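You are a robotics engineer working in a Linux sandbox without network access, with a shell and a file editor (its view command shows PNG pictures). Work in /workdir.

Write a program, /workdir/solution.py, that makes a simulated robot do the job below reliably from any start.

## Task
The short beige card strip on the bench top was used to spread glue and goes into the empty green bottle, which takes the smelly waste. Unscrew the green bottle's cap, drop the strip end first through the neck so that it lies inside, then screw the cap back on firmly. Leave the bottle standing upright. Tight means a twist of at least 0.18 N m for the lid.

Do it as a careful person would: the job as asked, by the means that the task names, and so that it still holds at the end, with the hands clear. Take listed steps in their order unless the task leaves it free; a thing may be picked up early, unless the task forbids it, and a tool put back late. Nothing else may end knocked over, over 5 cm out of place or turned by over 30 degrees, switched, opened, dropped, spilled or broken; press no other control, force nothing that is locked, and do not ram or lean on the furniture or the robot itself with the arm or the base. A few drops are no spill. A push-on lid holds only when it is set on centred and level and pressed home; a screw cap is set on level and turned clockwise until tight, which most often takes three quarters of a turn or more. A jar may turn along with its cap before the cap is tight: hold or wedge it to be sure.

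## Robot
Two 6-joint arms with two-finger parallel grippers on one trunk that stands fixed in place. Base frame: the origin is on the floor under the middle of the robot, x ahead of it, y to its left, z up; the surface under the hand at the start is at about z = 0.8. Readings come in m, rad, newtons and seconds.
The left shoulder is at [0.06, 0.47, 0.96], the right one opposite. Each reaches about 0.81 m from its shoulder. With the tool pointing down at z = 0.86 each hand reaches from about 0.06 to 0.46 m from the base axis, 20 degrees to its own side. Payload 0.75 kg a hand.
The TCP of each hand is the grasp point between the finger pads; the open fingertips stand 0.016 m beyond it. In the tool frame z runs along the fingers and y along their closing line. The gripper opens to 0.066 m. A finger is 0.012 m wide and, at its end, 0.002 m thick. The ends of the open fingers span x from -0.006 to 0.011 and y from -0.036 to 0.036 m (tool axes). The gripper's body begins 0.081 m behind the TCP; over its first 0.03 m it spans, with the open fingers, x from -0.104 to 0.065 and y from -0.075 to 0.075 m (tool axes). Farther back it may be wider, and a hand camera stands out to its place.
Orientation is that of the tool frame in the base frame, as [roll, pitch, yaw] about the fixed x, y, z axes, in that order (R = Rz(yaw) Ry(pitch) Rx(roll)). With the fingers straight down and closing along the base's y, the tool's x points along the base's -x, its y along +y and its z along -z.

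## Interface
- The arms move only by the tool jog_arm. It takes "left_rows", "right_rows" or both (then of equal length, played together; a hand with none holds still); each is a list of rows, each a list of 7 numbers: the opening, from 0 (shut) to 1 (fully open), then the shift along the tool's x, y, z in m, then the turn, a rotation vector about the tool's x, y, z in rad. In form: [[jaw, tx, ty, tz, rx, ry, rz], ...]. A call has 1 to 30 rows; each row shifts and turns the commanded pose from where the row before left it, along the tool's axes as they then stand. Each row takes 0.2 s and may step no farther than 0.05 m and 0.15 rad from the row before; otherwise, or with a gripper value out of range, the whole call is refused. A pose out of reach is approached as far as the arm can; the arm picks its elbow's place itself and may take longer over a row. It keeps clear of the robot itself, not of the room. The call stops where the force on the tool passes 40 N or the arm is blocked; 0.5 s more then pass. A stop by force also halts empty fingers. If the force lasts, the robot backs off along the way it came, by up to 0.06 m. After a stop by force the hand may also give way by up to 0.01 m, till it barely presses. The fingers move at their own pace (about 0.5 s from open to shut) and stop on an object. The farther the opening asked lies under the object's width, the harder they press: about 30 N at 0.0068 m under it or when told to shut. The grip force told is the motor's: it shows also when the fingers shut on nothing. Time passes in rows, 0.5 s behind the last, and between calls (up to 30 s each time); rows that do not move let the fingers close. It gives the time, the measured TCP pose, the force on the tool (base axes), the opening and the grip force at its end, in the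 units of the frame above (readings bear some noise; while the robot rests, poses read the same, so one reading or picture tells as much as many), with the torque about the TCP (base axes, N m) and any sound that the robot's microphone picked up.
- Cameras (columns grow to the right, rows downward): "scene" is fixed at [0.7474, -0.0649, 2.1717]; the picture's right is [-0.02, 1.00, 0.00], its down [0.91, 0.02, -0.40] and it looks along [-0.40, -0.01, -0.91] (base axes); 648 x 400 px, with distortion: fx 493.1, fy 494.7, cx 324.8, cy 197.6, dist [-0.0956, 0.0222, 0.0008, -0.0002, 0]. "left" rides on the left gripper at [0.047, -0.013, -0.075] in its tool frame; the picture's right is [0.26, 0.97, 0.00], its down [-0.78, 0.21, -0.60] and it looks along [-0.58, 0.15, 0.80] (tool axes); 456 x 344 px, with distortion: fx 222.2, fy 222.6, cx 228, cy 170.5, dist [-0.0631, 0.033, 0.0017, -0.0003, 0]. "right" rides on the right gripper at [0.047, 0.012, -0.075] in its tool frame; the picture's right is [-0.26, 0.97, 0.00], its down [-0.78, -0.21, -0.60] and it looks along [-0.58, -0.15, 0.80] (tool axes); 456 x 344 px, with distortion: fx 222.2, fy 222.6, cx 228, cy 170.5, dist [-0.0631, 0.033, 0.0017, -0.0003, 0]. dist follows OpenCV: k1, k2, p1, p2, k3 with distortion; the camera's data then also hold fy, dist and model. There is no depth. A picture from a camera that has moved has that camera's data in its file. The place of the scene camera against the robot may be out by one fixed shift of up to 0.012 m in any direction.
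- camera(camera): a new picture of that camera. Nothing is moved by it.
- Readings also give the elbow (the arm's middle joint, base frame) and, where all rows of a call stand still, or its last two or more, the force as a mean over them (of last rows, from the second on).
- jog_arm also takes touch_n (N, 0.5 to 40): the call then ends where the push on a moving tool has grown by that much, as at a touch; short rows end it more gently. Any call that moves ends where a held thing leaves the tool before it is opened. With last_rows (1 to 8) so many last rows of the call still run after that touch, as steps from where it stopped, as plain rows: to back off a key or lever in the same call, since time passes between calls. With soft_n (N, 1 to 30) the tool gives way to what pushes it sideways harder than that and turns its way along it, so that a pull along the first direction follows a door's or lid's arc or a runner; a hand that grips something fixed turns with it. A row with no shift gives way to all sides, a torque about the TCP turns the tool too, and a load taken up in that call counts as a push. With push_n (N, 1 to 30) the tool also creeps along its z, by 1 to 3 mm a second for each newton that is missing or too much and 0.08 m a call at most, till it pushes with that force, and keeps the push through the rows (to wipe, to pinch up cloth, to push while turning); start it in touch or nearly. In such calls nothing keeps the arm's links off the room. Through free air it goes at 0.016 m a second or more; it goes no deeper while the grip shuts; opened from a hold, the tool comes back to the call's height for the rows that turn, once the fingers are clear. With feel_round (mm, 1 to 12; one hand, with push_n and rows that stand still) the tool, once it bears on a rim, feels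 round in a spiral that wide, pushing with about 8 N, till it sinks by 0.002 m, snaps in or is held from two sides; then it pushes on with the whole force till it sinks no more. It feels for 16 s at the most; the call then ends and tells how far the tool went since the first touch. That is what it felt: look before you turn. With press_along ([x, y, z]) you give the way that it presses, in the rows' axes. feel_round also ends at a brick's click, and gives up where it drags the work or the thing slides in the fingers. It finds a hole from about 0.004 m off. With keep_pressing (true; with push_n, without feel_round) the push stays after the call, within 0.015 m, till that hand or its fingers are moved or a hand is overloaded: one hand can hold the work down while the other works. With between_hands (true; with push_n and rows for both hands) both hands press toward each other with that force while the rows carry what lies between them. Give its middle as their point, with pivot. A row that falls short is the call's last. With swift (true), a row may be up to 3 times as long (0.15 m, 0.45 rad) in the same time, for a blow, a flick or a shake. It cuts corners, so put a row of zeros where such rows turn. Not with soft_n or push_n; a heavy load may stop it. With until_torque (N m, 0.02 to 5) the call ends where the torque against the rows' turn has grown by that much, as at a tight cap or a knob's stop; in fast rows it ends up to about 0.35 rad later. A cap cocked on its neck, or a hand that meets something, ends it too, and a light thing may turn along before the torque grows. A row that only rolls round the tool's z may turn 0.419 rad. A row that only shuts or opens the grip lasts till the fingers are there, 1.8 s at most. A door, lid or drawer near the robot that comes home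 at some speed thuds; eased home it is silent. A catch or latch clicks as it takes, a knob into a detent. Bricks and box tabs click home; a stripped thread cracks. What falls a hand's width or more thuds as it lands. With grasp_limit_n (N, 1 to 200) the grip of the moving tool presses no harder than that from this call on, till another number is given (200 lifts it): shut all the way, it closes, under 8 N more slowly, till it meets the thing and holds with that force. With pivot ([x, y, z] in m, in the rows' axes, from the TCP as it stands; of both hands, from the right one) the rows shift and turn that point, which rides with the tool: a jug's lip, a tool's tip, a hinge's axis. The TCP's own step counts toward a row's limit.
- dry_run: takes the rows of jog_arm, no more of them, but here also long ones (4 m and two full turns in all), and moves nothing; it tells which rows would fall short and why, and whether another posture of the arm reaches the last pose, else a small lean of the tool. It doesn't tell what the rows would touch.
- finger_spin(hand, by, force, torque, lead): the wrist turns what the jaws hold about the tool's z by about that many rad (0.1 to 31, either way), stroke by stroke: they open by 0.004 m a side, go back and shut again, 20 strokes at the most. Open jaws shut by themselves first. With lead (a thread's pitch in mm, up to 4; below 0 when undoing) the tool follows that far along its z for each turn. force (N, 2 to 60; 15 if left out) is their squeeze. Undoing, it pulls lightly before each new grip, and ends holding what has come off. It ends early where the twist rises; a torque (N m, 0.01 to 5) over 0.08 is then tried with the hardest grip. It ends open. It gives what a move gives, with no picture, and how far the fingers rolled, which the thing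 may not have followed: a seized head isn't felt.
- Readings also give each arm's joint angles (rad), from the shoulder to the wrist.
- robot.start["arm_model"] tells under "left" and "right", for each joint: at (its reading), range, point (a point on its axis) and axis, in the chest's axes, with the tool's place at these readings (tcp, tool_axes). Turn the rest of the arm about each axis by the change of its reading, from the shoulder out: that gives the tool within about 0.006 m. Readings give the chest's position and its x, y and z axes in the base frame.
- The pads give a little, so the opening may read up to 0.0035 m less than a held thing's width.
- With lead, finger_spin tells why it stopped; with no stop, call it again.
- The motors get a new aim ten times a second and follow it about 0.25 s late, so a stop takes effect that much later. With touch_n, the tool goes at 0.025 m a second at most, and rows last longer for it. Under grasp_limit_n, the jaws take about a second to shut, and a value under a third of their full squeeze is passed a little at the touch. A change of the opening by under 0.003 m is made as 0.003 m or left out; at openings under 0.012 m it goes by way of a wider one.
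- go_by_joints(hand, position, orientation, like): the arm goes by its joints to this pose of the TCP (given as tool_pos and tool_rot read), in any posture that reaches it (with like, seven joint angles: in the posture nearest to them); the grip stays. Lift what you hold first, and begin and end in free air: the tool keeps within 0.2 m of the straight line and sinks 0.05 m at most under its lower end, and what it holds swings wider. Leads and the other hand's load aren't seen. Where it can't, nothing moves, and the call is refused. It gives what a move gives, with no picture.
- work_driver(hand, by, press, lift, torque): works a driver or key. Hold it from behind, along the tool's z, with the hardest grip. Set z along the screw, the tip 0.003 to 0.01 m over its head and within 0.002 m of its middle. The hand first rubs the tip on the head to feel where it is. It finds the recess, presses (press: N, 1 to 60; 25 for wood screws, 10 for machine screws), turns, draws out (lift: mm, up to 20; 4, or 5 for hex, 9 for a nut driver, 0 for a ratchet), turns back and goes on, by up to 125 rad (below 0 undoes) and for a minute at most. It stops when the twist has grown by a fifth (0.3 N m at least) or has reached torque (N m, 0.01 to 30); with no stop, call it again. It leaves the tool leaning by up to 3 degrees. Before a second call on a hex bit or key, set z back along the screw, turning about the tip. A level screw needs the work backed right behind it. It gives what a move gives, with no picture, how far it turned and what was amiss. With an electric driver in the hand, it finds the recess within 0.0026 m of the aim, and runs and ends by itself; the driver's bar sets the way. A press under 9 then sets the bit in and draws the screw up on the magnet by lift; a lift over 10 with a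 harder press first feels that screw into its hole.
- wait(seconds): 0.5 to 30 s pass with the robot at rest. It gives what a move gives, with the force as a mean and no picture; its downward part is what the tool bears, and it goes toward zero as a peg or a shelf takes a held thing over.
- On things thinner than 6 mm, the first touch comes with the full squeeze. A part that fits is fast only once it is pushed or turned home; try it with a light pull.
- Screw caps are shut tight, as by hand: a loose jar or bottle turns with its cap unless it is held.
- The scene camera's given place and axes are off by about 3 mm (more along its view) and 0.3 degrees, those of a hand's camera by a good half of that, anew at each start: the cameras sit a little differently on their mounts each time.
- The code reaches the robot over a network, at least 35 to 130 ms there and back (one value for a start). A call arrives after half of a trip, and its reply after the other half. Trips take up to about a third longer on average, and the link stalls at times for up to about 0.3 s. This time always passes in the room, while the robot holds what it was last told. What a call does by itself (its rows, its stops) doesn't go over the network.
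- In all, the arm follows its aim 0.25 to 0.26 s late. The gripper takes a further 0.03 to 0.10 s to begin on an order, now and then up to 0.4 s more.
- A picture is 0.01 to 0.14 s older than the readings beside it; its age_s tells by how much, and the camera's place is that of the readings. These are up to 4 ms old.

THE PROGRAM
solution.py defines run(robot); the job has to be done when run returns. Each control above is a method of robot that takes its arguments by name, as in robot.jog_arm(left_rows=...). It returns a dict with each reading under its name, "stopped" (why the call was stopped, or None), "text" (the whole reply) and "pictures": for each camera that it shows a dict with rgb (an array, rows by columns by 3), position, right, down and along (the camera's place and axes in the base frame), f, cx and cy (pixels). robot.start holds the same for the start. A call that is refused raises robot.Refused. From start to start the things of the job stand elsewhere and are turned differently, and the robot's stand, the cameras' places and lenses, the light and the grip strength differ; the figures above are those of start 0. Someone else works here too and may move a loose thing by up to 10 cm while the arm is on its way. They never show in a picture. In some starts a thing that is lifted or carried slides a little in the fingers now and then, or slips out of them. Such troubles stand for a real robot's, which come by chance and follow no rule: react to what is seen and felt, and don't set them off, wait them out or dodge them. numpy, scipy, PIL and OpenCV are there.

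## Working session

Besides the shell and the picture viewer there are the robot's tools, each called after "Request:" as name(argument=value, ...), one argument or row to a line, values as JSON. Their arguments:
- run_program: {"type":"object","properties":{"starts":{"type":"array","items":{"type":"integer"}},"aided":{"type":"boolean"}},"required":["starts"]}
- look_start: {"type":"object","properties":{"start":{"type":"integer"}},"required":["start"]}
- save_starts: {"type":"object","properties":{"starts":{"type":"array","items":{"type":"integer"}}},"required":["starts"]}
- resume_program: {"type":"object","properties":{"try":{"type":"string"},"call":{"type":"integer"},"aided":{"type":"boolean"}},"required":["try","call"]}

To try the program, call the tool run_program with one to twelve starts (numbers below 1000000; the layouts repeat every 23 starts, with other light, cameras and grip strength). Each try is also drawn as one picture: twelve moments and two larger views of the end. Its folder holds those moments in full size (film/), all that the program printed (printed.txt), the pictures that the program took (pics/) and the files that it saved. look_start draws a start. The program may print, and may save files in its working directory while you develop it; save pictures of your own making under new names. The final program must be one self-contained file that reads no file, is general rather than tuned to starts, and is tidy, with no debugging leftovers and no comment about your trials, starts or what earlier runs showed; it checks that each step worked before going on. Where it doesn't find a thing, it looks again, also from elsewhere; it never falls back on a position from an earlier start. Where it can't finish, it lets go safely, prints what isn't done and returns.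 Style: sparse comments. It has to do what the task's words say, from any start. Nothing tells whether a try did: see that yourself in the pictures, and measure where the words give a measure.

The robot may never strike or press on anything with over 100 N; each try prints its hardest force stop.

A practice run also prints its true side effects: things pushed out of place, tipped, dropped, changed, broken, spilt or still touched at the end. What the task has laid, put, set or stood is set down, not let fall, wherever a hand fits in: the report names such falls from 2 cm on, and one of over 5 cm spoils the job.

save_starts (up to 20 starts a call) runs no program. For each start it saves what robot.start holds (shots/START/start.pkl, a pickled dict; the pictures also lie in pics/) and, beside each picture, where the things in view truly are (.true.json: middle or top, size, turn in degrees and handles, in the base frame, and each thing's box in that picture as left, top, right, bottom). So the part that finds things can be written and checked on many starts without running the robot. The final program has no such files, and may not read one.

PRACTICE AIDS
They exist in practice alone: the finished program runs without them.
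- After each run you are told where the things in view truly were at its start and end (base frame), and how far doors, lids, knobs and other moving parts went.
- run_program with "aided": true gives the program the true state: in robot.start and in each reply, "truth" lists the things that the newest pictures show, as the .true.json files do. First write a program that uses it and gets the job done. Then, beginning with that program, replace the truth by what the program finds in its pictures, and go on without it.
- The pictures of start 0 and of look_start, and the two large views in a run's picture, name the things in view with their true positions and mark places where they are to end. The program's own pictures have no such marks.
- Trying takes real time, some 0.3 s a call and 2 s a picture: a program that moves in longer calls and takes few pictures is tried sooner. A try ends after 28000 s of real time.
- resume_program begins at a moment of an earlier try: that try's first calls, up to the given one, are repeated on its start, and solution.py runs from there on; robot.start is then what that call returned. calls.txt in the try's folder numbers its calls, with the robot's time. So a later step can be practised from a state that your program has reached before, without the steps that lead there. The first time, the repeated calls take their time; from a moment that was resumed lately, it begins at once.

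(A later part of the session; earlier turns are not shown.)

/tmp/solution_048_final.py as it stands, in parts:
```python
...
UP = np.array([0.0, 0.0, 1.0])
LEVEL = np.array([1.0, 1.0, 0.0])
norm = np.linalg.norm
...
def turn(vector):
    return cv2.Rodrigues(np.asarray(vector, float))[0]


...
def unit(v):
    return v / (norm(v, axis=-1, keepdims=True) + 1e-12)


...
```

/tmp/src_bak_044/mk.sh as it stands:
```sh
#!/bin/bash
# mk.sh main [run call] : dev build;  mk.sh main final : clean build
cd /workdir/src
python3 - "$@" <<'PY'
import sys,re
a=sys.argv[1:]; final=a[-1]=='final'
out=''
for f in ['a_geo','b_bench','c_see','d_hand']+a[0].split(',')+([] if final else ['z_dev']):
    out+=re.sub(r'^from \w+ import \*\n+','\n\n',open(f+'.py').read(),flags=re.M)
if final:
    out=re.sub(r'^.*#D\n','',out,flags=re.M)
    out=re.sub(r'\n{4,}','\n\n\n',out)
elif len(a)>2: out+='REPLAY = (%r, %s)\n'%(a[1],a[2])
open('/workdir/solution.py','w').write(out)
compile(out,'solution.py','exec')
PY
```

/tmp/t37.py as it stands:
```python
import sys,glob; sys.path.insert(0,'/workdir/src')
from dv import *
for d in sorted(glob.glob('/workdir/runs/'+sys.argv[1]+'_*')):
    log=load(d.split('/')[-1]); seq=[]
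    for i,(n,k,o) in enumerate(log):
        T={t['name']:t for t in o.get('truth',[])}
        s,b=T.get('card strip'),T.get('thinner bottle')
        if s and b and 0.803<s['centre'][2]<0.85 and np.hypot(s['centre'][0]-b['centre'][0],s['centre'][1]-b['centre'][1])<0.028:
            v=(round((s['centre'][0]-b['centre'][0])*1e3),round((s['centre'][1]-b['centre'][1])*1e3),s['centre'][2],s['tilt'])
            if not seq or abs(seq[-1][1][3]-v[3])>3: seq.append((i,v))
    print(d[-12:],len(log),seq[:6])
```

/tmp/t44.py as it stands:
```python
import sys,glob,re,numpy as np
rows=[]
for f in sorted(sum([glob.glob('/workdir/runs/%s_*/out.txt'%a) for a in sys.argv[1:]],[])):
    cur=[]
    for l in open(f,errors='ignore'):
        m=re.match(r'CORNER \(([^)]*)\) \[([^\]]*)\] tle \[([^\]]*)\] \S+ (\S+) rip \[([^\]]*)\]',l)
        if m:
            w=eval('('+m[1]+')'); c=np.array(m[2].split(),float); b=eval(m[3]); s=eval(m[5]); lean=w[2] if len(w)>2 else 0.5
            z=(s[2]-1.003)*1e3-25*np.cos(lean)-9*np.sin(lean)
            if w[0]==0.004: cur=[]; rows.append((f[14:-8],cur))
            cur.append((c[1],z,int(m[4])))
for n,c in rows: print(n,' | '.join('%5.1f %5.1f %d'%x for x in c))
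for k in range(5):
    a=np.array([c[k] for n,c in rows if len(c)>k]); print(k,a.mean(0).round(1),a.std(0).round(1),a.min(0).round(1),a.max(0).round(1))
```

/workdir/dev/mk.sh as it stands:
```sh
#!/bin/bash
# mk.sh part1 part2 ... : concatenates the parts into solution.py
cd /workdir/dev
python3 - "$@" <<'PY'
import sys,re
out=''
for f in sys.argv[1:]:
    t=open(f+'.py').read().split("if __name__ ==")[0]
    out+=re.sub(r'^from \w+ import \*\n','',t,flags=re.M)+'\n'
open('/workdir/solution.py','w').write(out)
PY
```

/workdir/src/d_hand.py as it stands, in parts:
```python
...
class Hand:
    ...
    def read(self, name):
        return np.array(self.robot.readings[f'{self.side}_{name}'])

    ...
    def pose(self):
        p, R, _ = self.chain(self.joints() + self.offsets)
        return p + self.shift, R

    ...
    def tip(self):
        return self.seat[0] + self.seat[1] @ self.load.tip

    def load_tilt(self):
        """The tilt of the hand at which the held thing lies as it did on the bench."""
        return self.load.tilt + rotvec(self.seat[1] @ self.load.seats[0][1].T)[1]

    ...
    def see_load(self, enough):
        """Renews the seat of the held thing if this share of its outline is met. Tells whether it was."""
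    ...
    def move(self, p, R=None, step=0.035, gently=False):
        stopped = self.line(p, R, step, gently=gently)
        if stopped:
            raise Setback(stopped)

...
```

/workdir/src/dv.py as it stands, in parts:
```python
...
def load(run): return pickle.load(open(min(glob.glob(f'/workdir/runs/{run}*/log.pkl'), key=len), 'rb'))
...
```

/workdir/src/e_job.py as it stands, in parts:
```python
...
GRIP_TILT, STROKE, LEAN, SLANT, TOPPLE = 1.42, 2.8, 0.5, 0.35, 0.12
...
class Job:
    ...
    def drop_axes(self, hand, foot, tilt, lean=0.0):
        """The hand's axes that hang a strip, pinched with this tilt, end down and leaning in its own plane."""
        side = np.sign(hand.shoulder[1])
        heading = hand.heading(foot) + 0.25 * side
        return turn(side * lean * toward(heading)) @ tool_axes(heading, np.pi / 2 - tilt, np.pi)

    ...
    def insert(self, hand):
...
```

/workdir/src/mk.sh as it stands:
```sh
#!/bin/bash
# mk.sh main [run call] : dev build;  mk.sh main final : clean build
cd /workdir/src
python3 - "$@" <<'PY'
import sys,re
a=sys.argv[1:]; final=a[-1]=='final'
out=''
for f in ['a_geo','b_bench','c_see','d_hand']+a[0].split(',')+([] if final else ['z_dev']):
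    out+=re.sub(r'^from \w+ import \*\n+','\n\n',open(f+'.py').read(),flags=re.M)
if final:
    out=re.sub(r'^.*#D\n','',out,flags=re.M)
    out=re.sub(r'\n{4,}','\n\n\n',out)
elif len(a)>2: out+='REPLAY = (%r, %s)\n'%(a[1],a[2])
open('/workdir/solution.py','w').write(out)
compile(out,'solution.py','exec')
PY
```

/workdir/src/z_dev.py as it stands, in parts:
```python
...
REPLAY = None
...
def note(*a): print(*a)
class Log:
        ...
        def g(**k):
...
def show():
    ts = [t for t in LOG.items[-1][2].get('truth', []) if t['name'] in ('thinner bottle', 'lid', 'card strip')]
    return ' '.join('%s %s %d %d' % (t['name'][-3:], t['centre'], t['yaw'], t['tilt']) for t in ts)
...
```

```bash
cd /workdir; python3 /tmp/t37.py 048; python3 /tmp/t44.py 048; grep -n -B14 -A12 "STOP" runs/048_start136/out.txt | cut -c1-230 | head -120
```

```text
048_start128 231 [(109, (11, -1, 0.829, 90))]
048_start129 190 [(103, (16, 2, 0.829, 81))]
048_start130 215 [(100, (6, 18, 0.829, 82))]
048_start131 239 [(115, (-16, 7, 0.829, 90))]
048_start132 242 [(137, (1, 0, 0.811, 14))]
048_start133 206 [(132, (0, 0, 0.811, 165))]
048_start134 200 [(112, (14, -8, 0.828, 75)), (163, (-1, 1, 0.812, 14))]
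048_start135 195 [(103, (0, 0, 0.809, 171))]
048_start136 199 [(113, (-14, 1, 0.828, 112)), (161, (-1, 1, 0.809, 169))]
048_start137 208 [(119, (15, 1, 0.829, 71)), (193, (15, -4, 0.844, 76))]
048_start138 199 [(106, (-1, -14, 0.828, 116)), (131, (0, 0, 0.812, 165))]
_start500012 194 [(101, (19, 2, 0.83, 78)), (129, (0, 0, 0.81, 10))]
048_start128  -2.9  -3.3 0 |  -7.7  -8.3 1 |  -9.5 -10.4 1 | -14.9 -16.0 0 | -18.5 -20.0 0
048_start129  -2.9  -5.3 0 |  -6.1  -8.3 1 |  -9.1 -11.4 1 | -16.1 -19.0 0 | -19.0 -22.0 0
048_start130  -5.5  -9.3 1 |  -5.5  -9.3 1 |  -6.4 -10.4 1 | -18.8 -23.0 0 | -17.8 -22.0 0
048_start131  -5.8  -7.3 0 |  -6.9  -8.3 1 |  -9.5 -11.4 1 | -14.5 -16.0 0 | -18.9 -21.0 0
048_start132  -4.4  -4.3 0 |  -7.9  -8.3 1 | -10.8 -10.4 1 | -13.0 -13.0 0 | -17.6 -17.0 0
048_start133  -3.3  -2.3 0 |  -7.7  -6.3 1 |  -8.0  -7.4 1 | -14.4 -14.0 1 | -18.1 -18.0 0
048_start134  -3.2  -4.3 0 |  -6.9  -8.3 1 |  -8.7 -11.4 1 | -14.5 -17.0 0 | -19.5 -22.0 0
048_start135  -0.6  -3.3 0 |  -6.1  -9.3 1 |  -7.5 -10.4 1 | -18.6 -20.0 1 | -20.3 -22.0 0
048_start136  -4.3  -3.3 0 |  -8.2  -7.3 1 |  -7.7  -6.4 1 | -13.4 -12.0 0 | -22.0 -21.0 0
048_start137  -4.3  -6.3 0 |  -7.0  -8.3 1 | -10.0 -11.4 1 | -14.0 -15.0 1 | -18.4 -20.0 0
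048_start138  -4.3  -6.3 0 |  -4.9  -7.3 2 |  -9.3 -11.4 1 | -15.9 -19.0 1 | -19.1 -22.0 0
048_start500012  -3.6  -2.3 0 |  -7.3  -5.3 1 |  -9.1  -6.4 2 | -13.5 -11.0 1 | -19.0 -17.0 0
0 [-3.8 -4.8  0.1] [1.3 2.1 0.3] [-5.8 -9.3  0. ] [-0.6 -2.3  1. ]
1 [-6.8 -7.8  1.1] [1.  1.1 0.3] [-8.2 -9.3  1. ] [-4.9 -5.3  2. ]
2 [-8.8 -9.9  1.1] [1.2 1.9 0.3] [-10.8 -11.4   1. ] [-6.4 -6.4  2. ]
3 [-15.1 -16.2   0.4] [1.8 3.4 0.5] [-18.8 -23.    0. ] [-13. -11.   1.]
4 [-19.  -20.3   0. ] [1.1 1.9 0. ] [-22. -22.   0.] [-17.6 -17.    0. ]
250-held cap [-0.5 -0.5 -0. ] [ 0.1 -0.2 -0. ] 0.75 0.75 22
251-  l t309 [0.2828 0.0807 1.0353] err [ 0.8 -0.6 -0.2] [0.4 0.3 0.4] F [  8.5 -16.8   3.6] gap 0.0312 q [-1.1  0.2  1.5  0.3  1.4 -2.6]
252-  l t310 [0.2818 0.0816 1.0301] err [-0.2  0.3  0.6] [-0.1 -0.  -0.1] F [  8.6 -15.6   4.4] gap 0.0312 q [-1.1  0.2  1.5  0.3  1.3 -2.6]
253-  l t312 [0.2816 0.0808 1.0195] err [-0.4 -0.5 -1.1] [-0.1  0.  -0.1] F [ 0.7 -1.3  6.6] gap 0.0312 q [-1.1  0.2  1.5  0.3  1.3 -2.6]
254-AT landed [-0.5  4.  -2.7] [0.  3.2 5.2]
255-  l t316 [0.2901 0.0792 1.0138] err [-1.7 -0.1 -5. ] [-0.3 -0.4  0.1] F [-4.5  5.4  7. ] gap 0.0312 q [-1.1  0.2  1.5  0.3  1.3 -2.6]
256-AT slid [-0.5 -3.5 -7.7] [-4.5  5.4  7. ]
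257-  l t318 [0.2961 0.0776 1.0091] err [-0.1 -0.9 -6. ] [-0.1 -0.   0.1] F [-5.2  4.9  7.3] gap 0.0308 q [-1.   0.4  1.2 -0.   1.6 -2.4]
258-AT level [ -0.9  -3.1 -13.6] [-5.2  4.9  7.3]
259-AT turned [ -1.3  -3.4 -14.1] [-1.6  0.1 14. ]
260-  l grip 0.042 0.0417 0.1 [0.2965 0.0772 1.0024]
261-  l t325 [0.2937 0.0802 1.0125] err [ 0.2  0.5 -0.3] [-0.  -0.1  0.5] F [ 1.8 -2.  -7.1] gap 0.0417 q [-1.   0.4  1.2 -0.   1.6 -2.8]
262-  l grip 0 0.0308 32.6 [0.293  0.0805 1.014 ]
263-  l t328 [0.2924 0.0809 1.0138] err [-0.7  0.5  1.8] [-0.5 -0.3 -0. ] F [  7.6 -10.4   0.8] gap 0.0308 q [-1.   0.4  1.3 -0.   1.6 -2.8]
264:STOP stopped in row 22 (left hand): the torque grew by the amount asked; the commanded pose is now the measured one
265-TURNED 239.0 [0.3  0.17 0.4 ] [-0.39  0.11 -0.24] tle [0.296, 0.077, 0.902] 68 1 rip [0.296, 0.076, 0.811] 113 170 lid [0.296, 0.078, 0.999] 70 1
266-The cap bears 0.40 N m after 239 degrees.
267-  l grip 0.066 0.0659 0.0 [0.292  0.0811 1.0119]
268-  l t342 [0.2897 0.0843 1.0792] err [-2.3  3.2  7.3] [-0.7 -0.4 -1.5] F [ -9.4  16.5 -10.1] gap 0.0659 q [-1.   0.3  1.  -0.   1.8  1.4]
269-===== put_back 0
270-  room [0.03 0.03 0.03 0.03]
271-  l t351 [0.2712 0.4488 1.1303] err [ 1.2 -1.2  0.3] [-0.5 -0.1 -0.7] F [10.2 -2.3  6.8] gap 0.0659 q [-0.1 -0.4  1.8 -0.   1.8 -0.1]
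272-  r grip 0 0.0554 33.2 [0.2964 0.0867 0.8954]
273-  #178 pic right tle [0.296, 0.077, 0.903] 68 0 rip [0.297, 0.077, 0.811] 113 170 lid [0.296, 0.078, 1.0] 70 0
274-held bottle [ 1.3 -0.7  1.3] [-0.3  0.5  0.1] 0.75 0.75 13
275-  r t355 [0.2958 0.085  0.9125] err [-0.6 -1.8  3.1] [-0.1 -0.  -0.1] F [ 7.2 14.2 -8.8] gap 0.0554 q [ 1.2  0.6  1.9  0.1 -0.8  0.1]
276-  r t357 [0.2944 0.0869 0.9112] err [-2.1  0.2  1.8] [0.3 0.1 0.5] F [ -5.5 -12.9   6.8] gap 0.0554 q [ 1.2  0.6  1.9  0.  -0.8  0.1]
--
279-  #183 pic right tle [0.455, 0.207, 0.913] 61 1 rip [0.455, 0.206, 0.822] 106 170 lid [0.456, 0.208, 1.01] 63 1
280-held bottle [ 1.  -0.8  1.3] [-0.2  0.6 -0.1] 0.8 0.79 12
281-  r t366 [0.4565 0.2159 0.8987] err [ 0.8 -0.4  0.3] [-0.2 -0.1 -0.1] F [-18.1 -28.3   8.1] gap 0.0554 q [ 1.   1.2  0.7  0.1 -0.2  0. ]
282-  nudge [-0.     -0.     -0.0025] [0.4568 0.2161 0.8958] [-18.3 -28.3   7.4]
283-  nudge [-0.     -0.     -0.0025] [0.4573 0.2165 0.8946] [-11.8 -17.3   5.9]
284-  nudge [-0.     -0.     -0.0025] [0.4574 0.2166 0.8944] [-17.8 -25.2   8.4]
285-  nudge [-0.     -0.     -0.0025] [0.4575 0.2169 0.8944] [-18.1 -25.4  10. ]
286-  nudge [-0.     -0.     -0.0025] [0.4577 0.217  0.8944] [-17.4 -26.4  10.1]
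287-  nudge [0.     0.     0.0085] [0.4578 0.2173 0.8945] [11.6 17.1 -0.2]
288-  #191 pic right tle [0.457, 0.208, 0.902] 61 1 rip [0.458, 0.208, 0.81] 106 169 lid [0.456, 0.207, 0.999] 63 1
289-held bottle [ 1.1 -0.8  1.1] [-0.3  0.7 -0.1] 0.74 0.69 9
290-STAND True [-0.5  0.5 -0. ] tle [0.457, 0.208, 0.902] 61 1 rip [0.458, 0.208, 0.81] 106 169 lid [0.456, 0.207, 0.999] 63 1
291-  r grip 0.066 0.0659 0.0 [0.4575 0.2168 0.8927]
292-  r grip 0.066 0.0659 0.1 [0.4572 0.2167 0.8918]
293:STOP stopped in row 3 (right hand): the force on the tool passed its limit at 40 N (the readings are from after the stop); the commanded pose is now the me
294-  r t379 [0.4525 0.2092 0.8866] err [40.6 70.2 -5.2] [-0.5  0.4  0.2] F [-19.4 -27.7   6.8] gap 0.0659 q [ 1.   1.2  0.8  0.1 -0.3  0.1]
295-  room [-0.011 -0.01   0.001  0.009]
296-  r t386 [ 0.2642 -0.1115  1.494 ] err [-6.3 -8.5  6.4] [ 0.8 -0.6 -0. ] F [ 7.2 10.8 12.1] gap 0.0659 q [ 1.  -0.3  1.5  0.1 -0.3  0. ]
297-  r t390 [ 0.3382 -0.4451  1.1769] err [ 3.4  1.7 -0.5] [ 0.1 -0.3 -0.2] F [2.8 1.7 6.1] gap 0.0659 q [ 0.  -0.3  1.5  0.1  1.8  0.1]
298-  r t392 [ 0.2691 -0.4502  1.1305] err [-0.9 -0.2  0.5] [-0.  -0.2  0.3] F [11.4 -1.1  8.1] gap 0.0659 q [ 0.  -0.5  1.8  0.1  1.8  0.1]
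299-  #198 pic scene tle [0.458, 0.208, 0.901] 61 0 lid [0.458, 0.208, 0.999] 63 0
300-scene bottle [0.4531 0.2215 0.8   ] 1.0
301-===== clear_hands 0
302-Done: the strip is in the bottle and the cap is on tight.
```

```bash
cd /workdir; grep -n "^inside\|SOUND" runs/048_*/out.txt | cut -c1-150; ls runs/048_start128 runs/048_start128/pics | head -30; cat src/z_dev.py; cat src/dv.py
```

```text
runs/048_start128/out.txt:173:SOUND heard: thud
runs/048_start128/out.txt:186:inside 0 [-0.38 -0.26 -0.41]
runs/048_start128/out.txt:238:inside 0 [-0.38 -0.27 -0.39]
runs/048_start129/out.txt:159:SOUND heard: thud
runs/048_start129/out.txt:173:inside 206 [-0.46 -0.38 -0.44]
runs/048_start130/out.txt:157:SOUND heard: thud
runs/048_start130/out.txt:170:inside 0 [-0.54 -0.45 -0.55]
runs/048_start130/out.txt:222:inside 67 [-0.58 -0.49 -0.62]
runs/048_start131/out.txt:179:SOUND heard: thud
runs/048_start131/out.txt:192:inside 0 [-0.57 -0.45 -0.59]
runs/048_start131/out.txt:246:inside 0 [-0.58 -0.46 -0.6 ]
runs/048_start132/out.txt:216:SOUND heard: thud
runs/048_start132/out.txt:231:inside 487 [0.2  0.31 0.24]
runs/048_start133/out.txt:211:SOUND heard: thud
runs/048_start133/out.txt:224:inside 478 [-0.07  0.05 -0.05]
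runs/048_start134/out.txt:181:SOUND heard: thud
runs/048_start134/out.txt:195:inside 121 [-0.62 -0.53 -0.66]
runs/048_start135/out.txt:159:SOUND heard: thud
runs/048_start135/out.txt:172:inside 511 [0.08 0.21 0.17]
runs/048_start136/out.txt:178:SOUND heard: thud
runs/048_start136/out.txt:190:inside 177 [-0.46 -0.36 -0.5 ]
runs/048_start137/out.txt:189:SOUND heard: thud
runs/048_start137/out.txt:202:inside 152 [-0.67 -0.58 -0.71]
runs/048_start138/out.txt:163:SOUND heard: thud
runs/048_start138/out.txt:176:inside 207 [-0.45 -0.34 -0.49]
runs/048_start500012/out.txt:157:SOUND heard: thud
runs/048_start500012/out.txt:172:inside 79 [-0.52 -0.42 -0.54]
runs/048_start128:
calls.txt
film
film.png
kept.pkl
log.pkl
out.txt
pics
printed.txt
solution.py

runs/048_start128/pics:
000_left.json
000_left.png
000_right.json
000_right.png
000_scene.json
000_scene.png
003_scene.json
003_scene.png
004_scene.json
004_scene.png
008_left.json
008_left.png
010_left.json
010_left.png
015_left.json
015_left.png
021_left.json
021_left.png
import pickle, io, contextlib, traceback
REPLAY = None
LOG = None
def note(*a): print(*a)
class Log:
    def __init__(s, robot):
        s.r = robot; s.old = []; s.start = robot.start
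        if REPLAY:
            s.old = pickle.load(open('/workdir/runs/%s/log.pkl' % REPLAY[0], 'rb'))[:REPLAY[1] + 1]; s.start = s.old.pop(0)[2]
        s.items = [('start', {}, s.start)]; s.Refused = robot.Refused
    def __getattr__(s, name):
        f = getattr(s.r, name)
        def g(**k):
            if s.old:
                n, _, out = s.old.pop(0); assert n == name, (n, name)
                if not s.old: print('--- live ---')
            else: out = f(**k)
            s.items.append((name, k, out))
            if name == 'camera': print('  #%d pic %s' % (len(s.items) - 1, k['camera']), show())
            for l in out['text'].split('\n'):
                if 'sound' in l or 'hear' in l or 'microphone' in l: print('SOUND', l)
            return out
        return g
def truth(name):
    for it in LOG.items[::-1]:
        for t in it[2].get('truth', []):
            if t['name'] == name: return t
def show():
    ts = [t for t in LOG.items[-1][2].get('truth', []) if t['name'] in ('thinner bottle', 'lid', 'card strip')]
    return ' '.join('%s %s %d %d' % (t['name'][-3:], t['centre'], t['yaw'], t['tilt']) for t in ts)
def keep(tag, **k):
    KEPT.append((tag, len(LOG.items) - 1, k))
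KEPT = []
_run = run
def run(robot):
    global LOG
    np.set_printoptions(suppress=True, linewidth=200)
    LOG = Log(robot)
    with open('out.txt', 'w') as f, contextlib.redirect_stdout(f):
        try: _run(LOG)
        except Exception: print(traceback.format_exc())
    pickle.dump(LOG.items, open('log.pkl', 'wb')); pickle.dump(KEPT, open('kept.pkl', 'wb'))
    print(*[l[:200] for l in open('out.txt') if l.startswith(('Not done', 'Done', 'Traceback', 'SETBACK', 'Setback', 'SOUND', 'TURNED'))][:14])
import pickle, json, sys, glob, builtins
builtins.note = print
from d_hand import *
np.set_printoptions(suppress=True, linewidth=200)
def load(run): return pickle.load(open(min(glob.glob(f'/workdir/runs/{run}*/log.pkl'), key=len), 'rb'))
def kept(run): return pickle.load(open(min(glob.glob(f'/workdir/runs/{run}*/kept.pkl'), key=len), 'rb'))
def reading(log, i): return [x[2] for x in log[:i + 1] if 'left_tool_pos' in x[2]][-1]
def tool(o, side): return np.array(o[side + '_tool_pos']), Rotation.from_euler('xyz', o[side + '_tool_rot']).as_matrix()
def big(v, s=2, gamma=0.8): return cv2.resize(((v.rgb[..., ::-1] / 255) ** gamma * 255).astype(np.uint8), None, fx=s, fy=s, interpolation=cv2.INTER_CUBIC)
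def px(u, s): return tuple(np.round((u + .5) * s - .5).astype(int).tolist())
def draw(v, s=2):
    im = big(v, s)
    for u, g in zip(v.dbg['uv'], v.dbg['good']): cv2.circle(im, px(u, s), 1, (255, 0, 255) if g else (0, 0, 255), -1)
    return im
def sheet(ims, cols, out='/tmp/m.png'):
    ims = list(ims)
    while len(ims) % cols: ims.append(ims[0] * 0)
    cv2.imwrite(out, np.vstack([np.hstack(ims[i:i + cols]) for i in range(0, len(ims), cols)]))
def views(run, tag):
    log = load(run)
    for t, i, k in kept(run):
        if t != tag: continue
        v = View(list(log[i][2]['pictures'].values())[0]); v.p, v.R, v.hidden = k['p'], k['R'], k['hidden']
        yield i, v, k
def label(im, text):
    cv2.putText(im, text, (5, 20), 0, 0.6, (0, 255, 255), 2); return im
```

```bash
cd /workdir; python3 /tmp/t37.py 044; python3 - <<'E'
import sys,glob,re,numpy as np
rows=[]
for f in sorted(glob.glob('/workdir/runs/0[34]*/out.txt')):
    best={}
    for l in open(f,errors='ignore'):
        if l.startswith('STOP') and 'force on the tool' in l: print(f,l[:90])
        m=re.match(r'  ([rl]) t\d+ \[([^\]]*)\] err.* F \[([^\]]*)\] gap (\S+) q \[([^\]]*)\]',l)
        if m:
            p,F,q=(np.array(m[i].split(),float) for i in (2,3,5))
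            rows.append((m[1]=='r',np.hypot(p[0]-0.06,p[1]-(0.47 if m[1]=='l' else -0.47)),np.linalg.norm(F),q[2],p[2],float(m[4])))
rows=np.array(rows)
for side in (1,0):
  for lo in np.arange(0.3,1.6,0.1):
    a=rows[(rows[:,0]==side)&(abs(rows[:,3]-lo)<0.04)]
    if len(a): print('rl'[1-side],round(lo,1),len(a),'reach',a[:,1].min().round(3),a[:,1].max().round(3),'F',np.percentile(a[:,2],[50,90,99,100]).round(1))
E
```

```text
044_start112 230 [(108, (-16, 8, 0.829, 90))]
044_start116 202 [(109, (0, 0, 0.81, 169))]
044_start118 169 [(90, (1, 0, 0.811, 166))]
044_start119 177 [(101, (0, 0, 0.812, 166))]
044_start120 214 [(119, (8, -14, 0.829, 103)), (171, (-1, 1, 0.811, 166))]
044_start121 325 [(209, (-1, 23, 0.829, 90)), (259, (1, 1, 0.811, 166))]
044_start122 215 [(118, (0, 0, 0.811, 166))]
044_start123 205 [(118, (16, 6, 0.829, 80)), (168, (0, 1, 0.812, 15))]
044_start124 198 [(104, (-1, 1, 0.811, 14))]
044_start125 163 [(87, (0, 0, 0.809, 171))]
044_start126 206 [(109, (0, 0, 0.811, 165))]
044_start127 225 [(121, (10, 9, 0.827, 63)), (149, (-1, 1, 0.812, 15))]
/workdir/runs/033_start40/out.txt STOP stopped in row 3 (right hand): the force on the tool passed its limit at 40 N (the re
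/workdir/runs/035_start25/out.txt STOP stopped in row 3 (left hand): the force on the tool passed its limit at 41 N (the rea
/workdir/runs/048_start136/out.txt STOP stopped in row 3 (right hand): the force on the tool passed its limit at 40 N (the re
r 0.3 1 reach 0.606 0.606 F [16. 16. 16. 16.]
r 0.4 1 reach 0.603 0.603 F [30.6 30.6 30.6 30.6]
r 0.5 5 reach 0.581 0.66 F [20.6 31.1 31.6 31.6]
r 0.6 15 reach 0.571 0.682 F [34.  35.2 35.9 36. ]
r 0.7 84 reach 0.523 0.792 F [25.4 35.1 38.4 39.4]
r 0.8 112 reach 0.547 0.784 F [20.3 33.3 37.5 37.8]
r 0.9 120 reach 0.509 0.682 F [22.6 30.4 33.9 34.2]
r 1.0 131 reach 0.493 0.754 F [22.4 29.1 31.6 32.2]
r 1.1 253 reach 0.473 0.752 F [20.7 25.6 29.1 30.3]
r 1.2 281 reach 0.448 0.74 F [20.3 24.6 26.5 28.6]
r 1.3 273 reach 0.435 0.723 F [19.6 23.2 25.3 25.8]
r 1.4 350 reach 0.357 0.712 F [16.4 20.9 23.3 24.6]
r 1.5 387 reach 0.266 0.698 F [16.7 20.5 22.  23. ]
l 0.7 11 reach 0.474 0.496 F [29.5 32.  33.5 33.7]
l 0.8 21 reach 0.456 0.494 F [27.2 30.8 32.1 32.2]
l 0.9 86 reach 0.449 0.495 F [25.2 28.2 32.1 32.4]
l 1.0 178 reach 0.394 0.637 F [23.4 27.4 29.7 30.3]
l 1.1 300 reach 0.403 0.638 F [21.2 25.1 27.7 28. ]
l 1.2 386 reach 0.392 0.624 F [18.9 23.4 25.1 26.3]
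l 1.3 317 reach 0.375 0.612 F [17.2 21.5 23.7 24.4]
l 1.4 406 reach 0.354 0.557 F [14.5 19.9 21.8 23.3]
l 1.5 490 reach 0.27 0.597 F [10.7 18.4 21.  21.5]
```

```bash
cd /workdir; cat > /tmp/t43.py <<'E'
import sys,glob,json,cv2,numpy as np
ims=[]
for d in sorted(glob.glob('/workdir/runs/'+sys.argv[1]+'_*')):
    best=None
    for f in sorted(glob.glob(d+'/pics/*_left.json')):
        j=json.load(open(f)); p=np.array(j['position'])
        R=np.array([j['right'],j['down'],j['along']]); q=R@np.array([0,0,-1.0])
        if not (1.10<p[2]<1.145 and q[2]>0.3): continue
        im=cv2.imread(f[:-4]+'png')
        u,v=int(j['cx']+j['f']*q[0]/q[2]),int(j['cy']+j['f']*q[1]/q[2])
        if not(50<u<406 and 50<v<294): continue
        pad=cv2.copyMakeBorder(im,200,200,200,200,0)
        c=pad[v+150:v+250,u+150:u+250].astype(float); g=((c[...,1]-c[...,0]/2-c[...,2]/2)>12)
        y,x=np.mgrid[-50:50,-50:50]; ring=(np.hypot(x,y)>28)&(np.hypot(x,y)<36)
        s=g[ring].mean()
        if s>0.45: best=(s,c.astype(np.uint8),f)
    if best is None: print('none',d); continue
    im=cv2.resize(((best[1]/255)**0.7*255).astype(np.uint8),(300,300),interpolation=cv2.INTER_CUBIC); cv2.putText(im,d.split('start')[-1]+' '+best[2][-13:-10],(4,18),0,0.6,(0,255,255),2); ims.append(im)
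while len(ims)%4: ims.append(ims[0]*0)
cv2.imwrite('/tmp/m.png',np.vstack([np.hstack(ims[i:i+4]) for i in range(0,len(ims),4)]))
E
python3 /tmp/t43.py 048
```

```text
none /workdir/runs/048_start133
```

View /tmp/m.png

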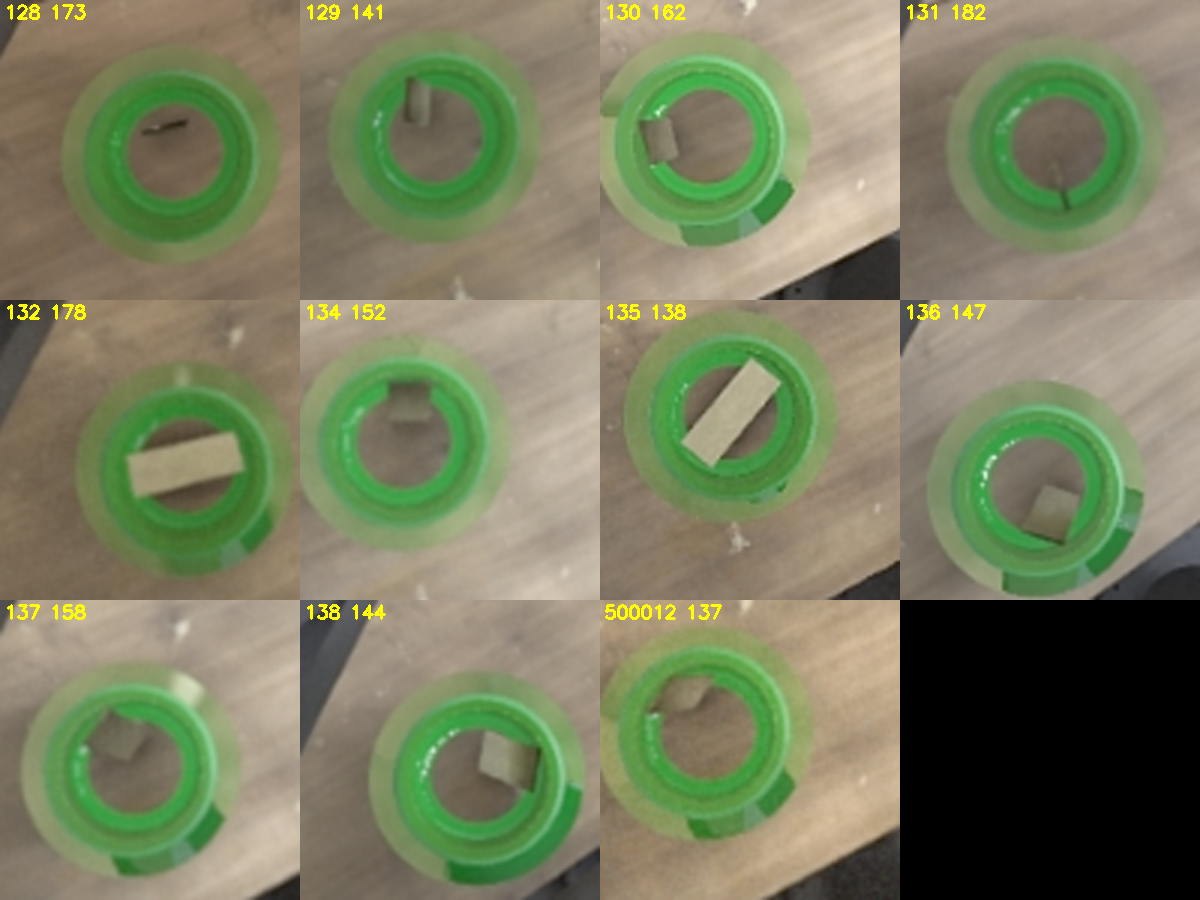

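```bash
cd /workdir/src; python3 - <<'E'
import sys,glob,pickle,json; sys.path.insert(0,'/workdir/src')
idx={}
for d in sorted(glob.glob('/workdir/runs/048_*')):
    log=pickle.load(open(d+'/log.pkl','rb'))
    i=[k for k,x in enumerate(log) if 'thud' in str(x[2].get('heard'))][0]
    j=i-2
    print(d.split('/')[-1],j,[x[0] for x in log[i-3:i+1]],list(log[i][1])[0], log[j][2]['time'])
    idx['%.2f'%log[j][2]['time']]=(d.split('/')[-1],j)
json.dump(idx,open('/tmp/idx.json','w'))
E
cat > x8.py <<'E'
PITCH, BACK, DEEP = 0.3, -0.003, -0.019
_thread = Job.thread
def thread2(self, hand):
    ok = _thread(self, hand)
    if ok:
        side = np.sign(hand.shoulder[1]); p, R = hand.pose(); tip = p + R @ hand.tip()
        ahead = unit(self.drop_axes(hand, self.foot, hand.load_tilt())[:, 2] * LEVEL)
        R2 = turn(side * (PITCH - TOPPLE) * np.cross(UP, ahead)) @ R
        hand.move(tip - BACK * ahead + (DEEP + 0.019) * UP - R2 @ hand.tip(), R2, step=0.003, gently=True)
        hand.see_load(0.7)
        note('SOUND release', show())
    return ok
Job.thread = thread2
_inside = Job.strip_inside
def inside2(self):
    seen = _inside(self)
    note('SOUND inside', seen, show())
    raise KeyError
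Job.strip_inside = inside2
E
python3 - <<'E'
s=open('/workdir/src/z_dev.py').read()
if 'idx.json' not in s:
    s=s.replace("""        s.r = robot; s.old = []; s.start = robot.start
""","""        global REPLAY
        s.r = robot; s.old = []; s.start = robot.start
        if not REPLAY and robot.start['time'] > 1:
            import json; REPLAY = json.load(open('/workdir/idx.json')).get('%.2f' % robot.start['time'])
""")
    open('/workdir/src/z_dev.py','w').write(s)
E
cp /tmp/idx.json /workdir/idx.json; ./mk.sh e_job,x8; head -5 /workdir/runs/048_start128/calls.txt; sed -n 92,100p /workdir/runs/048_start128/calls.txt | cut -c1-120
```

```text
048_start128 107 ['jog_arm', 'jog_arm', 'camera', 'jog_arm'] right_rows 219.4
048_start129 101 ['jog_arm', 'jog_arm', 'camera', 'jog_arm'] right_rows 204.4
048_start130 98 ['jog_arm', 'jog_arm', 'camera', 'jog_arm'] right_rows 185.3
048_start131 113 ['jog_arm', 'jog_arm', 'camera', 'jog_arm'] right_rows 227.3
048_start132 135 ['jog_arm', 'jog_arm', 'camera', 'jog_arm'] right_rows 260.8
048_start133 130 ['jog_arm', 'jog_arm', 'camera', 'jog_arm'] right_rows 265.8
048_start134 110 ['jog_arm', 'jog_arm', 'camera', 'jog_arm'] right_rows 223.0
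048_start135 101 ['jog_arm', 'jog_arm', 'camera', 'jog_arm'] right_rows 210.2
048_start136 111 ['jog_arm', 'jog_arm', 'camera', 'jog_arm'] left_rows 221.9
048_start137 117 ['jog_arm', 'jog_arm', 'camera', 'jog_arm'] right_rows 236.3
048_start138 104 ['jog_arm', 'jog_arm', 'camera', 'jog_arm'] right_rows 203.6
048_start500012 99 ['jog_arm', 'jog_arm', 'camera', 'jog_arm'] right_rows 198.8
1 2.3 s jog_arm
2 3.9 s jog_arm
3 4.0 s camera
4 5.6 s camera
5 8.3 s jog_arm
92 191.7 s jog_arm
93 191.8 s camera
94 196.1 s jog_arm
95 196.1 s camera
96 198.5 s jog_arm
97 198.5 s camera
98 200.1 s jog_arm
99 200.1 s camera
100 201.4 s jog_arm
```

```bash
cd /workdir/src; sed -i 's/PITCH, BACK, DEEP = 0.3, -0.003/PITCH, BACK, DEEP = 0.3, 0.003/; s/tip - BACK \* ahead/tip - side * BACK * ahead/' x8.py; ./mk.sh e_job,x8
```

```text
(no output)
```

Request:
resume_program(
  try="048_start128",
  call=107,
  aided=true,
)

```text
start 128: the program ran to its end; ended at 282 s after 13 calls; force stops 0; side effects: thinner bottle was pushed out of place; picture: runs/049_start128/film.png
truly, at the start (base frame, m): thinner bottle middle [0.464, 0.296, 0.901], turned 153.0 degrees; card strip middle [0.472, -0.073, 0.801], turned -43.0 degrees; lid middle [0.464, 0.296, 0.998], turned 153.0 degrees; lasting margin middle [0.571, -0.298, 0.9], its own corners [[0.64, -0.27, 0.887], [0.522, -0.269, 0.914], [0.522, -0.322, 0.914], [0.64, -0.337, 0.887]], 44% lying open; bench stove knob middle [0.55, 0.408, 0.858], turned to 0.0 degrees (shut 0.0, open 150.0)
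truly, at the end (base frame, m): thinner bottle middle [0.354, 0.119, 0.901], turned 128.0 degrees; card strip middle [0.354, 0.119, 0.811], turned 5.0 degrees; lid middle [0.366, 0.335, 0.808], turned -46.0 degrees; shoe on its last middle [0.64, -0.001, 0.853], turned -180.0 degrees; lasting margin middle [0.571, -0.152, 0.901], its own corners [[0.64, -0.113, 0.887], [0.522, -0.128, 0.915], [0.522, -0.181, 0.916], [0.64, -0.18, 0.887]], 49% lying open; bound insole middle [0.65, 0.151, 0.807], turned 2.0 degrees; bound insole middle [0.65, 0.151, 0.802], turned 0.0 degrees; bench stove knob middle [0.55, 0.408, 0.858], turned to 0.0 degrees (shut 0.0, open 150.0); shoe on its last middle [0.64, -0.151, 0.853], turned -180.0 degrees; lasting margin middle [0.571, -0.298, 0.9], its own corners [[0.64, -0.27, 0.887], [0.522, -0.269, 0.914], [0.522, -0.322, 0.914], [0.64, -0.337, 0.887]], 44% lying open
truly, parts that move: bench stove knob turns from 0 (shut) to 150 (open) degrees: 0 at the start, 0 to 0 on the way, 0 at the end; pincer handle turns from 0 (shut) to 42 (open) degrees: 10 at the start, 10 to 10 on the way, 10 at the end
SOUND release tle [0.353, 0.119, 0.902] 128 1 rip [0.349, 0.117, 1.008] 54 107 lid [0.366, 0.335, 0.808] -46 0
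 SOUND heard: thud
 SOUND inside True tle [0.354, 0.119, 0.901] 128 0 rip [0.354, 0.119, 0.811] 5 165 lid [0.366, 0.335, 0.808] -46 0
 Traceback (most recent call last):
```

Request:
resume_program(
  try="048_start129",
  call=101,
  aided=true,
)

```text
start 129: the program ran to its end; ended at 263 s after 13 calls; force stops 0; side effects: none; picture: runs/050_start129/film.png
truly, at the start (base frame, m): thinner bottle middle [0.464, 0.057, 0.901], turned 140.0 degrees; card strip middle [0.453, -0.122, 0.801], turned -49.0 degrees; lid middle [0.464, 0.057, 0.998], turned 140.0 degrees; lasting margin middle [0.571, -0.348, 0.9], its own corners [[0.64, -0.32, 0.887], [0.522, -0.319, 0.914], [0.522, -0.372, 0.914], [0.64, -0.387, 0.887]], 44% lying open
truly, at the end (base frame, m): thinner bottle middle [0.357, 0.125, 0.901], turned 149.0 degrees; card strip middle [0.357, 0.124, 0.81], turned -18.0 degrees; lid middle [0.363, 0.347, 0.808], turned -23.0 degrees; shoe on its last middle [0.64, -0.051, 0.853], turned -180.0 degrees; bound insole middle [0.65, 0.101, 0.807], turned 2.0 degrees; bound insole middle [0.65, 0.101, 0.802], turned 0.0 degrees; lasting margin middle [0.571, -0.202, 0.901], its own corners [[0.64, -0.163, 0.887], [0.522, -0.178, 0.915], [0.522, -0.231, 0.916], [0.64, -0.23, 0.887]], 49% lying open; lasting margin middle [0.571, -0.348, 0.9], its own corners [[0.64, -0.32, 0.887], [0.522, -0.319, 0.914], [0.522, -0.372, 0.914], [0.64, -0.387, 0.887]], 44% lying open; shoe on its last middle [0.64, -0.201, 0.853], turned -180.0 degrees
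truly, parts that move: bench stove knob turns from 0 (shut) to 150 (open) degrees: 0 at the start, 0 to 0 on the way, 0 at the end; pincer handle turns from 0 (shut) to 42 (open) degrees: 10 at the start, 10 to 10 on the way, 10 at the end
SOUND release tle [0.356, 0.126, 0.902] 150 1 rip [0.354, 0.125, 1.005] 50 108 lid [0.363, 0.347, 0.808] -23 0
 SOUND heard: thud
 SOUND inside True tle [0.357, 0.125, 0.901] 149 0 rip [0.357, 0.124, 0.81] -18 168 lid [0.363, 0.347, 0.808] -23 0
 Traceback (most recent call last):
```

Request:
resume_program(
  try="048_start130",
  call=98,
  aided=true,
)

```text
start 130: the program ran to its end; ended at 242 s after 13 calls; force stops 0; side effects: none; picture: runs/051_start130/film.png
truly, at the start (base frame, m): thinner bottle middle [0.348, 0.21, 0.901], turned 55.0 degrees; card strip middle [0.461, -0.115, 0.801], turned -105.0 degrees; lid middle [0.348, 0.21, 0.998], turned 55.0 degrees; lasting margin middle [0.571, -0.348, 0.9], its own corners [[0.64, -0.32, 0.887], [0.522, -0.319, 0.914], [0.522, -0.372, 0.914], [0.64, -0.387, 0.887]], 44% lying open; bench stove knob middle [0.55, 0.358, 0.858], turned to 0.0 degrees (shut 0.0, open 150.0)
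truly, at the end (base frame, m): thinner bottle middle [0.319, 0.136, 0.901], turned 52.0 degrees; card strip middle [0.319, 0.136, 0.811], turned -154.0 degrees; lid middle [0.356, 0.333, 0.808], turned -117.0 degrees; bench stove knob middle [0.55, 0.358, 0.858], turned to 0.0 degrees (shut 0.0, open 150.0); shoe on its last middle [0.64, -0.051, 0.853], turned -180.0 degrees; bound insole middle [0.65, 0.101, 0.807], turned 2.0 degrees; lasting margin middle [0.571, -0.348, 0.9], its own corners [[0.64, -0.32, 0.887], [0.522, -0.319, 0.914], [0.522, -0.372, 0.914], [0.64, -0.387, 0.887]], 44% lying open; bound insole middle [0.65, 0.101, 0.802], turned 0.0 degrees; lasting margin middle [0.571, -0.202, 0.901], its own corners [[0.64, -0.163, 0.887], [0.522, -0.178, 0.915], [0.522, -0.231, 0.916], [0.64, -0.23, 0.887]], 49% lying open
truly, parts that move: bench stove knob turns from 0 (shut) to 150 (open) degrees: 0 at the start, 0 to 0 on the way, 0 at the end; pincer handle turns from 0 (shut) to 42 (open) degrees: 10 at the start, 10 to 10 on the way, 10 at the end
SOUND release tle [0.319, 0.136, 0.902] 52 0 rip [0.316, 0.133, 1.007] -140 106 lid [0.356, 0.333, 0.808] -117 0
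 SOUND heard: thud
 SOUND inside True tle [0.319, 0.136, 0.901] 52 0 rip [0.319, 0.136, 0.811] -154 165 lid [0.356, 0.333, 0.808] -117 0
 Traceback (most recent call last):
```

Request:
resume_program(
  try="048_start131",
  call=113,
  aided=true,
)

```text
start 131: the program ran to its end; ended at 292 s after 13 calls; force stops 0; side effects: thinner bottle was pushed out of place; picture: runs/052_start131/film.png
truly, at the start (base frame, m): thinner bottle middle [0.441, 0.25, 0.901], turned -148.0 degrees; card strip middle [0.366, -0.08, 0.801], turned -92.0 degrees; lid middle [0.441, 0.25, 0.998], turned -148.0 degrees; lasting margin middle [0.571, -0.348, 0.9], its own corners [[0.64, -0.32, 0.887], [0.522, -0.319, 0.914], [0.522, -0.372, 0.914], [0.64, -0.387, 0.887]], 44% lying open
truly, at the end (base frame, m): thinner bottle middle [0.362, 0.122, 0.901], turned -168.0 degrees; card strip middle [0.362, 0.121, 0.811], turned 5.0 degrees; lid middle [0.366, 0.341, 0.808], turned 25.0 degrees; shoe on its last middle [0.64, -0.051, 0.853], turned -180.0 degrees; bench stove knob middle [0.55, 0.358, 0.858], turned to 0.0 degrees (shut 0.0, open 150.0); bound insole middle [0.65, 0.101, 0.807], turned 2.0 degrees; bound insole middle [0.65, 0.101, 0.802], turned 0.0 degrees; lasting margin middle [0.571, -0.202, 0.901], its own corners [[0.64, -0.163, 0.887], [0.522, -0.178, 0.915], [0.522, -0.231, 0.916], [0.64, -0.23, 0.887]], 49% lying open; lasting margin middle [0.571, -0.348, 0.9], its own corners [[0.64, -0.32, 0.887], [0.522, -0.319, 0.914], [0.522, -0.372, 0.914], [0.64, -0.387, 0.887]], 44% lying open; shoe on its last middle [0.64, -0.201, 0.853], turned -180.0 degrees
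truly, parts that move: bench stove knob turns from 0 (shut) to 150 (open) degrees: 0 at the start, 0 to 0 on the way, 0 at the end; pincer handle turns from 0 (shut) to 42 (open) degrees: 10 at the start, 10 to 10 on the way, 10 at the end
SOUND release tle [0.362, 0.123, 0.902] -168 1 rip [0.362, 0.121, 1.008] -131 107 lid [0.366, 0.341, 0.808] 25 0
 SOUND heard: thud
 SOUND inside True tle [0.362, 0.122, 0.901] -168 0 rip [0.362, 0.121, 0.811] 5 15 lid [0.366, 0.341, 0.808] 25 0
 Traceback (most recent call last):
```

Request:
resume_program(
  try="048_start134",
  call=110,
  aided=true,
)

```text
start 134: the program ran to its end; ended at 287 s after 13 calls; force stops 0; side effects: none; picture: runs/053_start134/film.png
truly, at the start (base frame, m): thinner bottle middle [0.421, 0.093, 0.901], turned -141.0 degrees; card strip middle [0.378, -0.14, 0.801], turned 89.0 degrees; lid middle [0.421, 0.093, 0.998], turned -141.0 degrees; lasting margin middle [0.571, -0.348, 0.9], its own corners [[0.64, -0.32, 0.887], [0.522, -0.319, 0.914], [0.522, -0.372, 0.914], [0.64, -0.387, 0.887]], 44% lying open
truly, at the end (base frame, m): thinner bottle middle [0.356, 0.122, 0.901], turned -133.0 degrees; card strip middle [0.356, 0.122, 0.809], turned 32.0 degrees; lid middle [0.361, 0.338, 0.808], turned 54.0 degrees; shoe on its last middle [0.64, -0.051, 0.853], turned -180.0 degrees; bench stove knob middle [0.55, 0.358, 0.858], turned to 0.0 degrees (shut 0.0, open 150.0); bound insole middle [0.65, 0.101, 0.807], turned 2.0 degrees; bound insole middle [0.65, 0.101, 0.802], turned 0.0 degrees; lasting margin middle [0.571, -0.348, 0.9], its own corners [[0.64, -0.32, 0.887], [0.522, -0.319, 0.914], [0.522, -0.372, 0.914], [0.64, -0.387, 0.887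]], 44% lying open; lasting margin middle [0.571, -0.202, 0.901], its own corners [[0.64, -0.163, 0.887], [0.522, -0.178, 0.915], [0.522, -0.231, 0.916], [0.64, -0.23, 0.887]], 49% lying open; shoe on its last middle [0.64, -0.201, 0.853], turned -180.0 degrees
truly, parts that move: bench stove knob turns from 0 (shut) to 150 (open) degrees: 0 at the start, 0 to 0 on the way, 0 at the end; pincer handle turns from 0 (shut) to 42 (open) degrees: 10 at the start, 10 to 10 on the way, 10 at the end
Setback in drop_strip: the strip is not where it was
 SOUND release tle [0.356, 0.122, 0.902] -133 0 rip [0.354, 0.119, 1.007] 48 107 lid [0.361, 0.338, 0.808] 54 0
 SOUND heard: thud
 SOUND inside True tle [0.356, 0.122, 0.901] -133 0 rip [0.356, 0.122, 0.809] 32 170 lid [0.361, 0.338, 0.808] 54 0
 Traceback (most recent call last):
```

Request:
resume_program(
  try="048_start136",
  call=111,
  aided=true,
)

```text
start 136: the program ran to its end; ended at 269 s after 10 calls; force stops 0; side effects: thinner bottle was pushed out of place; picture: runs/054_start136/film.png
truly, at the start (base frame, m): thinner bottle middle [0.453, 0.206, 0.901], turned 93.0 degrees; card strip middle [0.459, 0.11, 0.801], turned 124.0 degrees; lid middle [0.453, 0.206, 0.998], turned 93.0 degrees; lasting margin middle [0.571, -0.298, 0.9], its own corners [[0.64, -0.27, 0.887], [0.522, -0.269, 0.914], [0.522, -0.322, 0.914], [0.64, -0.337, 0.887]], 44% lying open; bench stove knob middle [0.55, 0.408, 0.858], turned to 0.0 degrees (shut 0.0, open 150.0)
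truly, at the end (base frame, m): thinner bottle middle [0.298, 0.074, 0.901], turned 68.0 degrees; card strip middle [0.298, 0.074, 0.811], turned -1.0 degrees; lasting margin middle [0.571, -0.152, 0.901], its own corners [[0.64, -0.113, 0.887], [0.522, -0.128, 0.915], [0.522, -0.181, 0.916], [0.64, -0.18, 0.887]], 49% lying open; lid middle [0.364, 0.337, 0.808], turned -97.0 degrees; shoe on its last middle [0.64, -0.001, 0.853], turned -180.0 degrees; lasting margin middle [0.571, -0.298, 0.9], its own corners [[0.64, -0.27, 0.887], [0.522, -0.269, 0.914], [0.522, -0.322, 0.914], [0.64, -0.337, 0.887]], 44% lying open; shoe on its last middle [0.64, -0.151, 0.853], turned -180.0 degrees; bound insole middle [0.65, 0.151, 0.807], turned 2.0 degrees; bound insole middle [0.65, 0.151, 0.802], turned 0.0 degrees
truly, parts that move: bench stove knob turns from 0 (shut) to 150 (open) degrees: 0 at the start, 0 to 0 on the way, 0 at the end
SOUND release tle [0.298, 0.074, 0.902] 68 0 rip [0.299, 0.073, 1.008] -48 73 lid [0.364, 0.337, 0.808] -97 0
 SOUND heard: thud
 SOUND inside True tle [0.298, 0.074, 0.901] 68 0 rip [0.298, 0.074, 0.811] -1 167 lid [0.364, 0.337, 0.808] -97 0
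 Traceback (most recent call last):
```

Request:
resume_program(
  try="048_start137",
  call=117,
  aided=true,
)

```text
start 137: the program ran to its end; ended at 330 s after 30 calls; force stops 0; side effects: none; picture: runs/055_start137/film.png
truly, at the start (base frame, m): thinner bottle middle [0.468, 0.12, 0.901], turned -60.0 degrees; card strip middle [0.37, 0.045, 0.801], turned 90.0 degrees; lid middle [0.468, 0.12, 0.998], turned -60.0 degrees; lasting margin middle [0.571, -0.348, 0.9], its own corners [[0.64, -0.32, 0.887], [0.522, -0.319, 0.914], [0.522, -0.372, 0.914], [0.64, -0.387, 0.887]], 44% lying open
truly, at the end (base frame, m): thinner bottle middle [0.318, 0.14, 0.901], turned -47.0 degrees; card strip middle [0.318, 0.154, 0.828], turned -113.0 degrees; lid middle [0.361, 0.342, 0.808], turned 141.0 degrees; bench stove knob middle [0.55, 0.358, 0.858], turned to 0.0 degrees (shut 0.0, open 150.0); shoe on its last middle [0.64, -0.051, 0.853], turned -180.0 degrees; lasting margin middle [0.571, -0.348, 0.9], its own corners [[0.64, -0.32, 0.887], [0.522, -0.319, 0.914], [0.522, -0.372, 0.914], [0.64, -0.387, 0.887]], 44% lying open; bound insole middle [0.65, 0.101, 0.807], turned 2.0 degrees; bound insole middle [0.65, 0.101, 0.802], turned 0.0 degrees; lasting margin middle [0.571, -0.202, 0.901], its own corners [[0.64, -0.163, 0.887], [0.522, -0.178, 0.915], [0.522, -0.231, 0.916], [0.64, -0.23, 0.887]], 49% lying open
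truly, parts that move: bench stove knob turns from 0 (shut) to 150 (open) degrees: 0 at the start, 0 to 0 on the way, 0 at the end; pincer handle turns from 0 (shut) to 42 (open) degrees: 10 at the start, 10 to 10 on the way, 10 at the end
Setback in drop_strip: the fingers missed the strip
 SOUND release tle [0.318, 0.141, 0.902] -47 0 rip [0.317, 0.14, 1.005] 46 107 lid [0.361, 0.342, 0.808] 141 0
 SOUND heard: thud
 SOUND inside True tle [0.318, 0.14, 0.901] -47 0 rip [0.318, 0.154, 0.828] -113 68 lid [0.361, 0.342, 0.808] 141 0
 Traceback (most recent call last):
```

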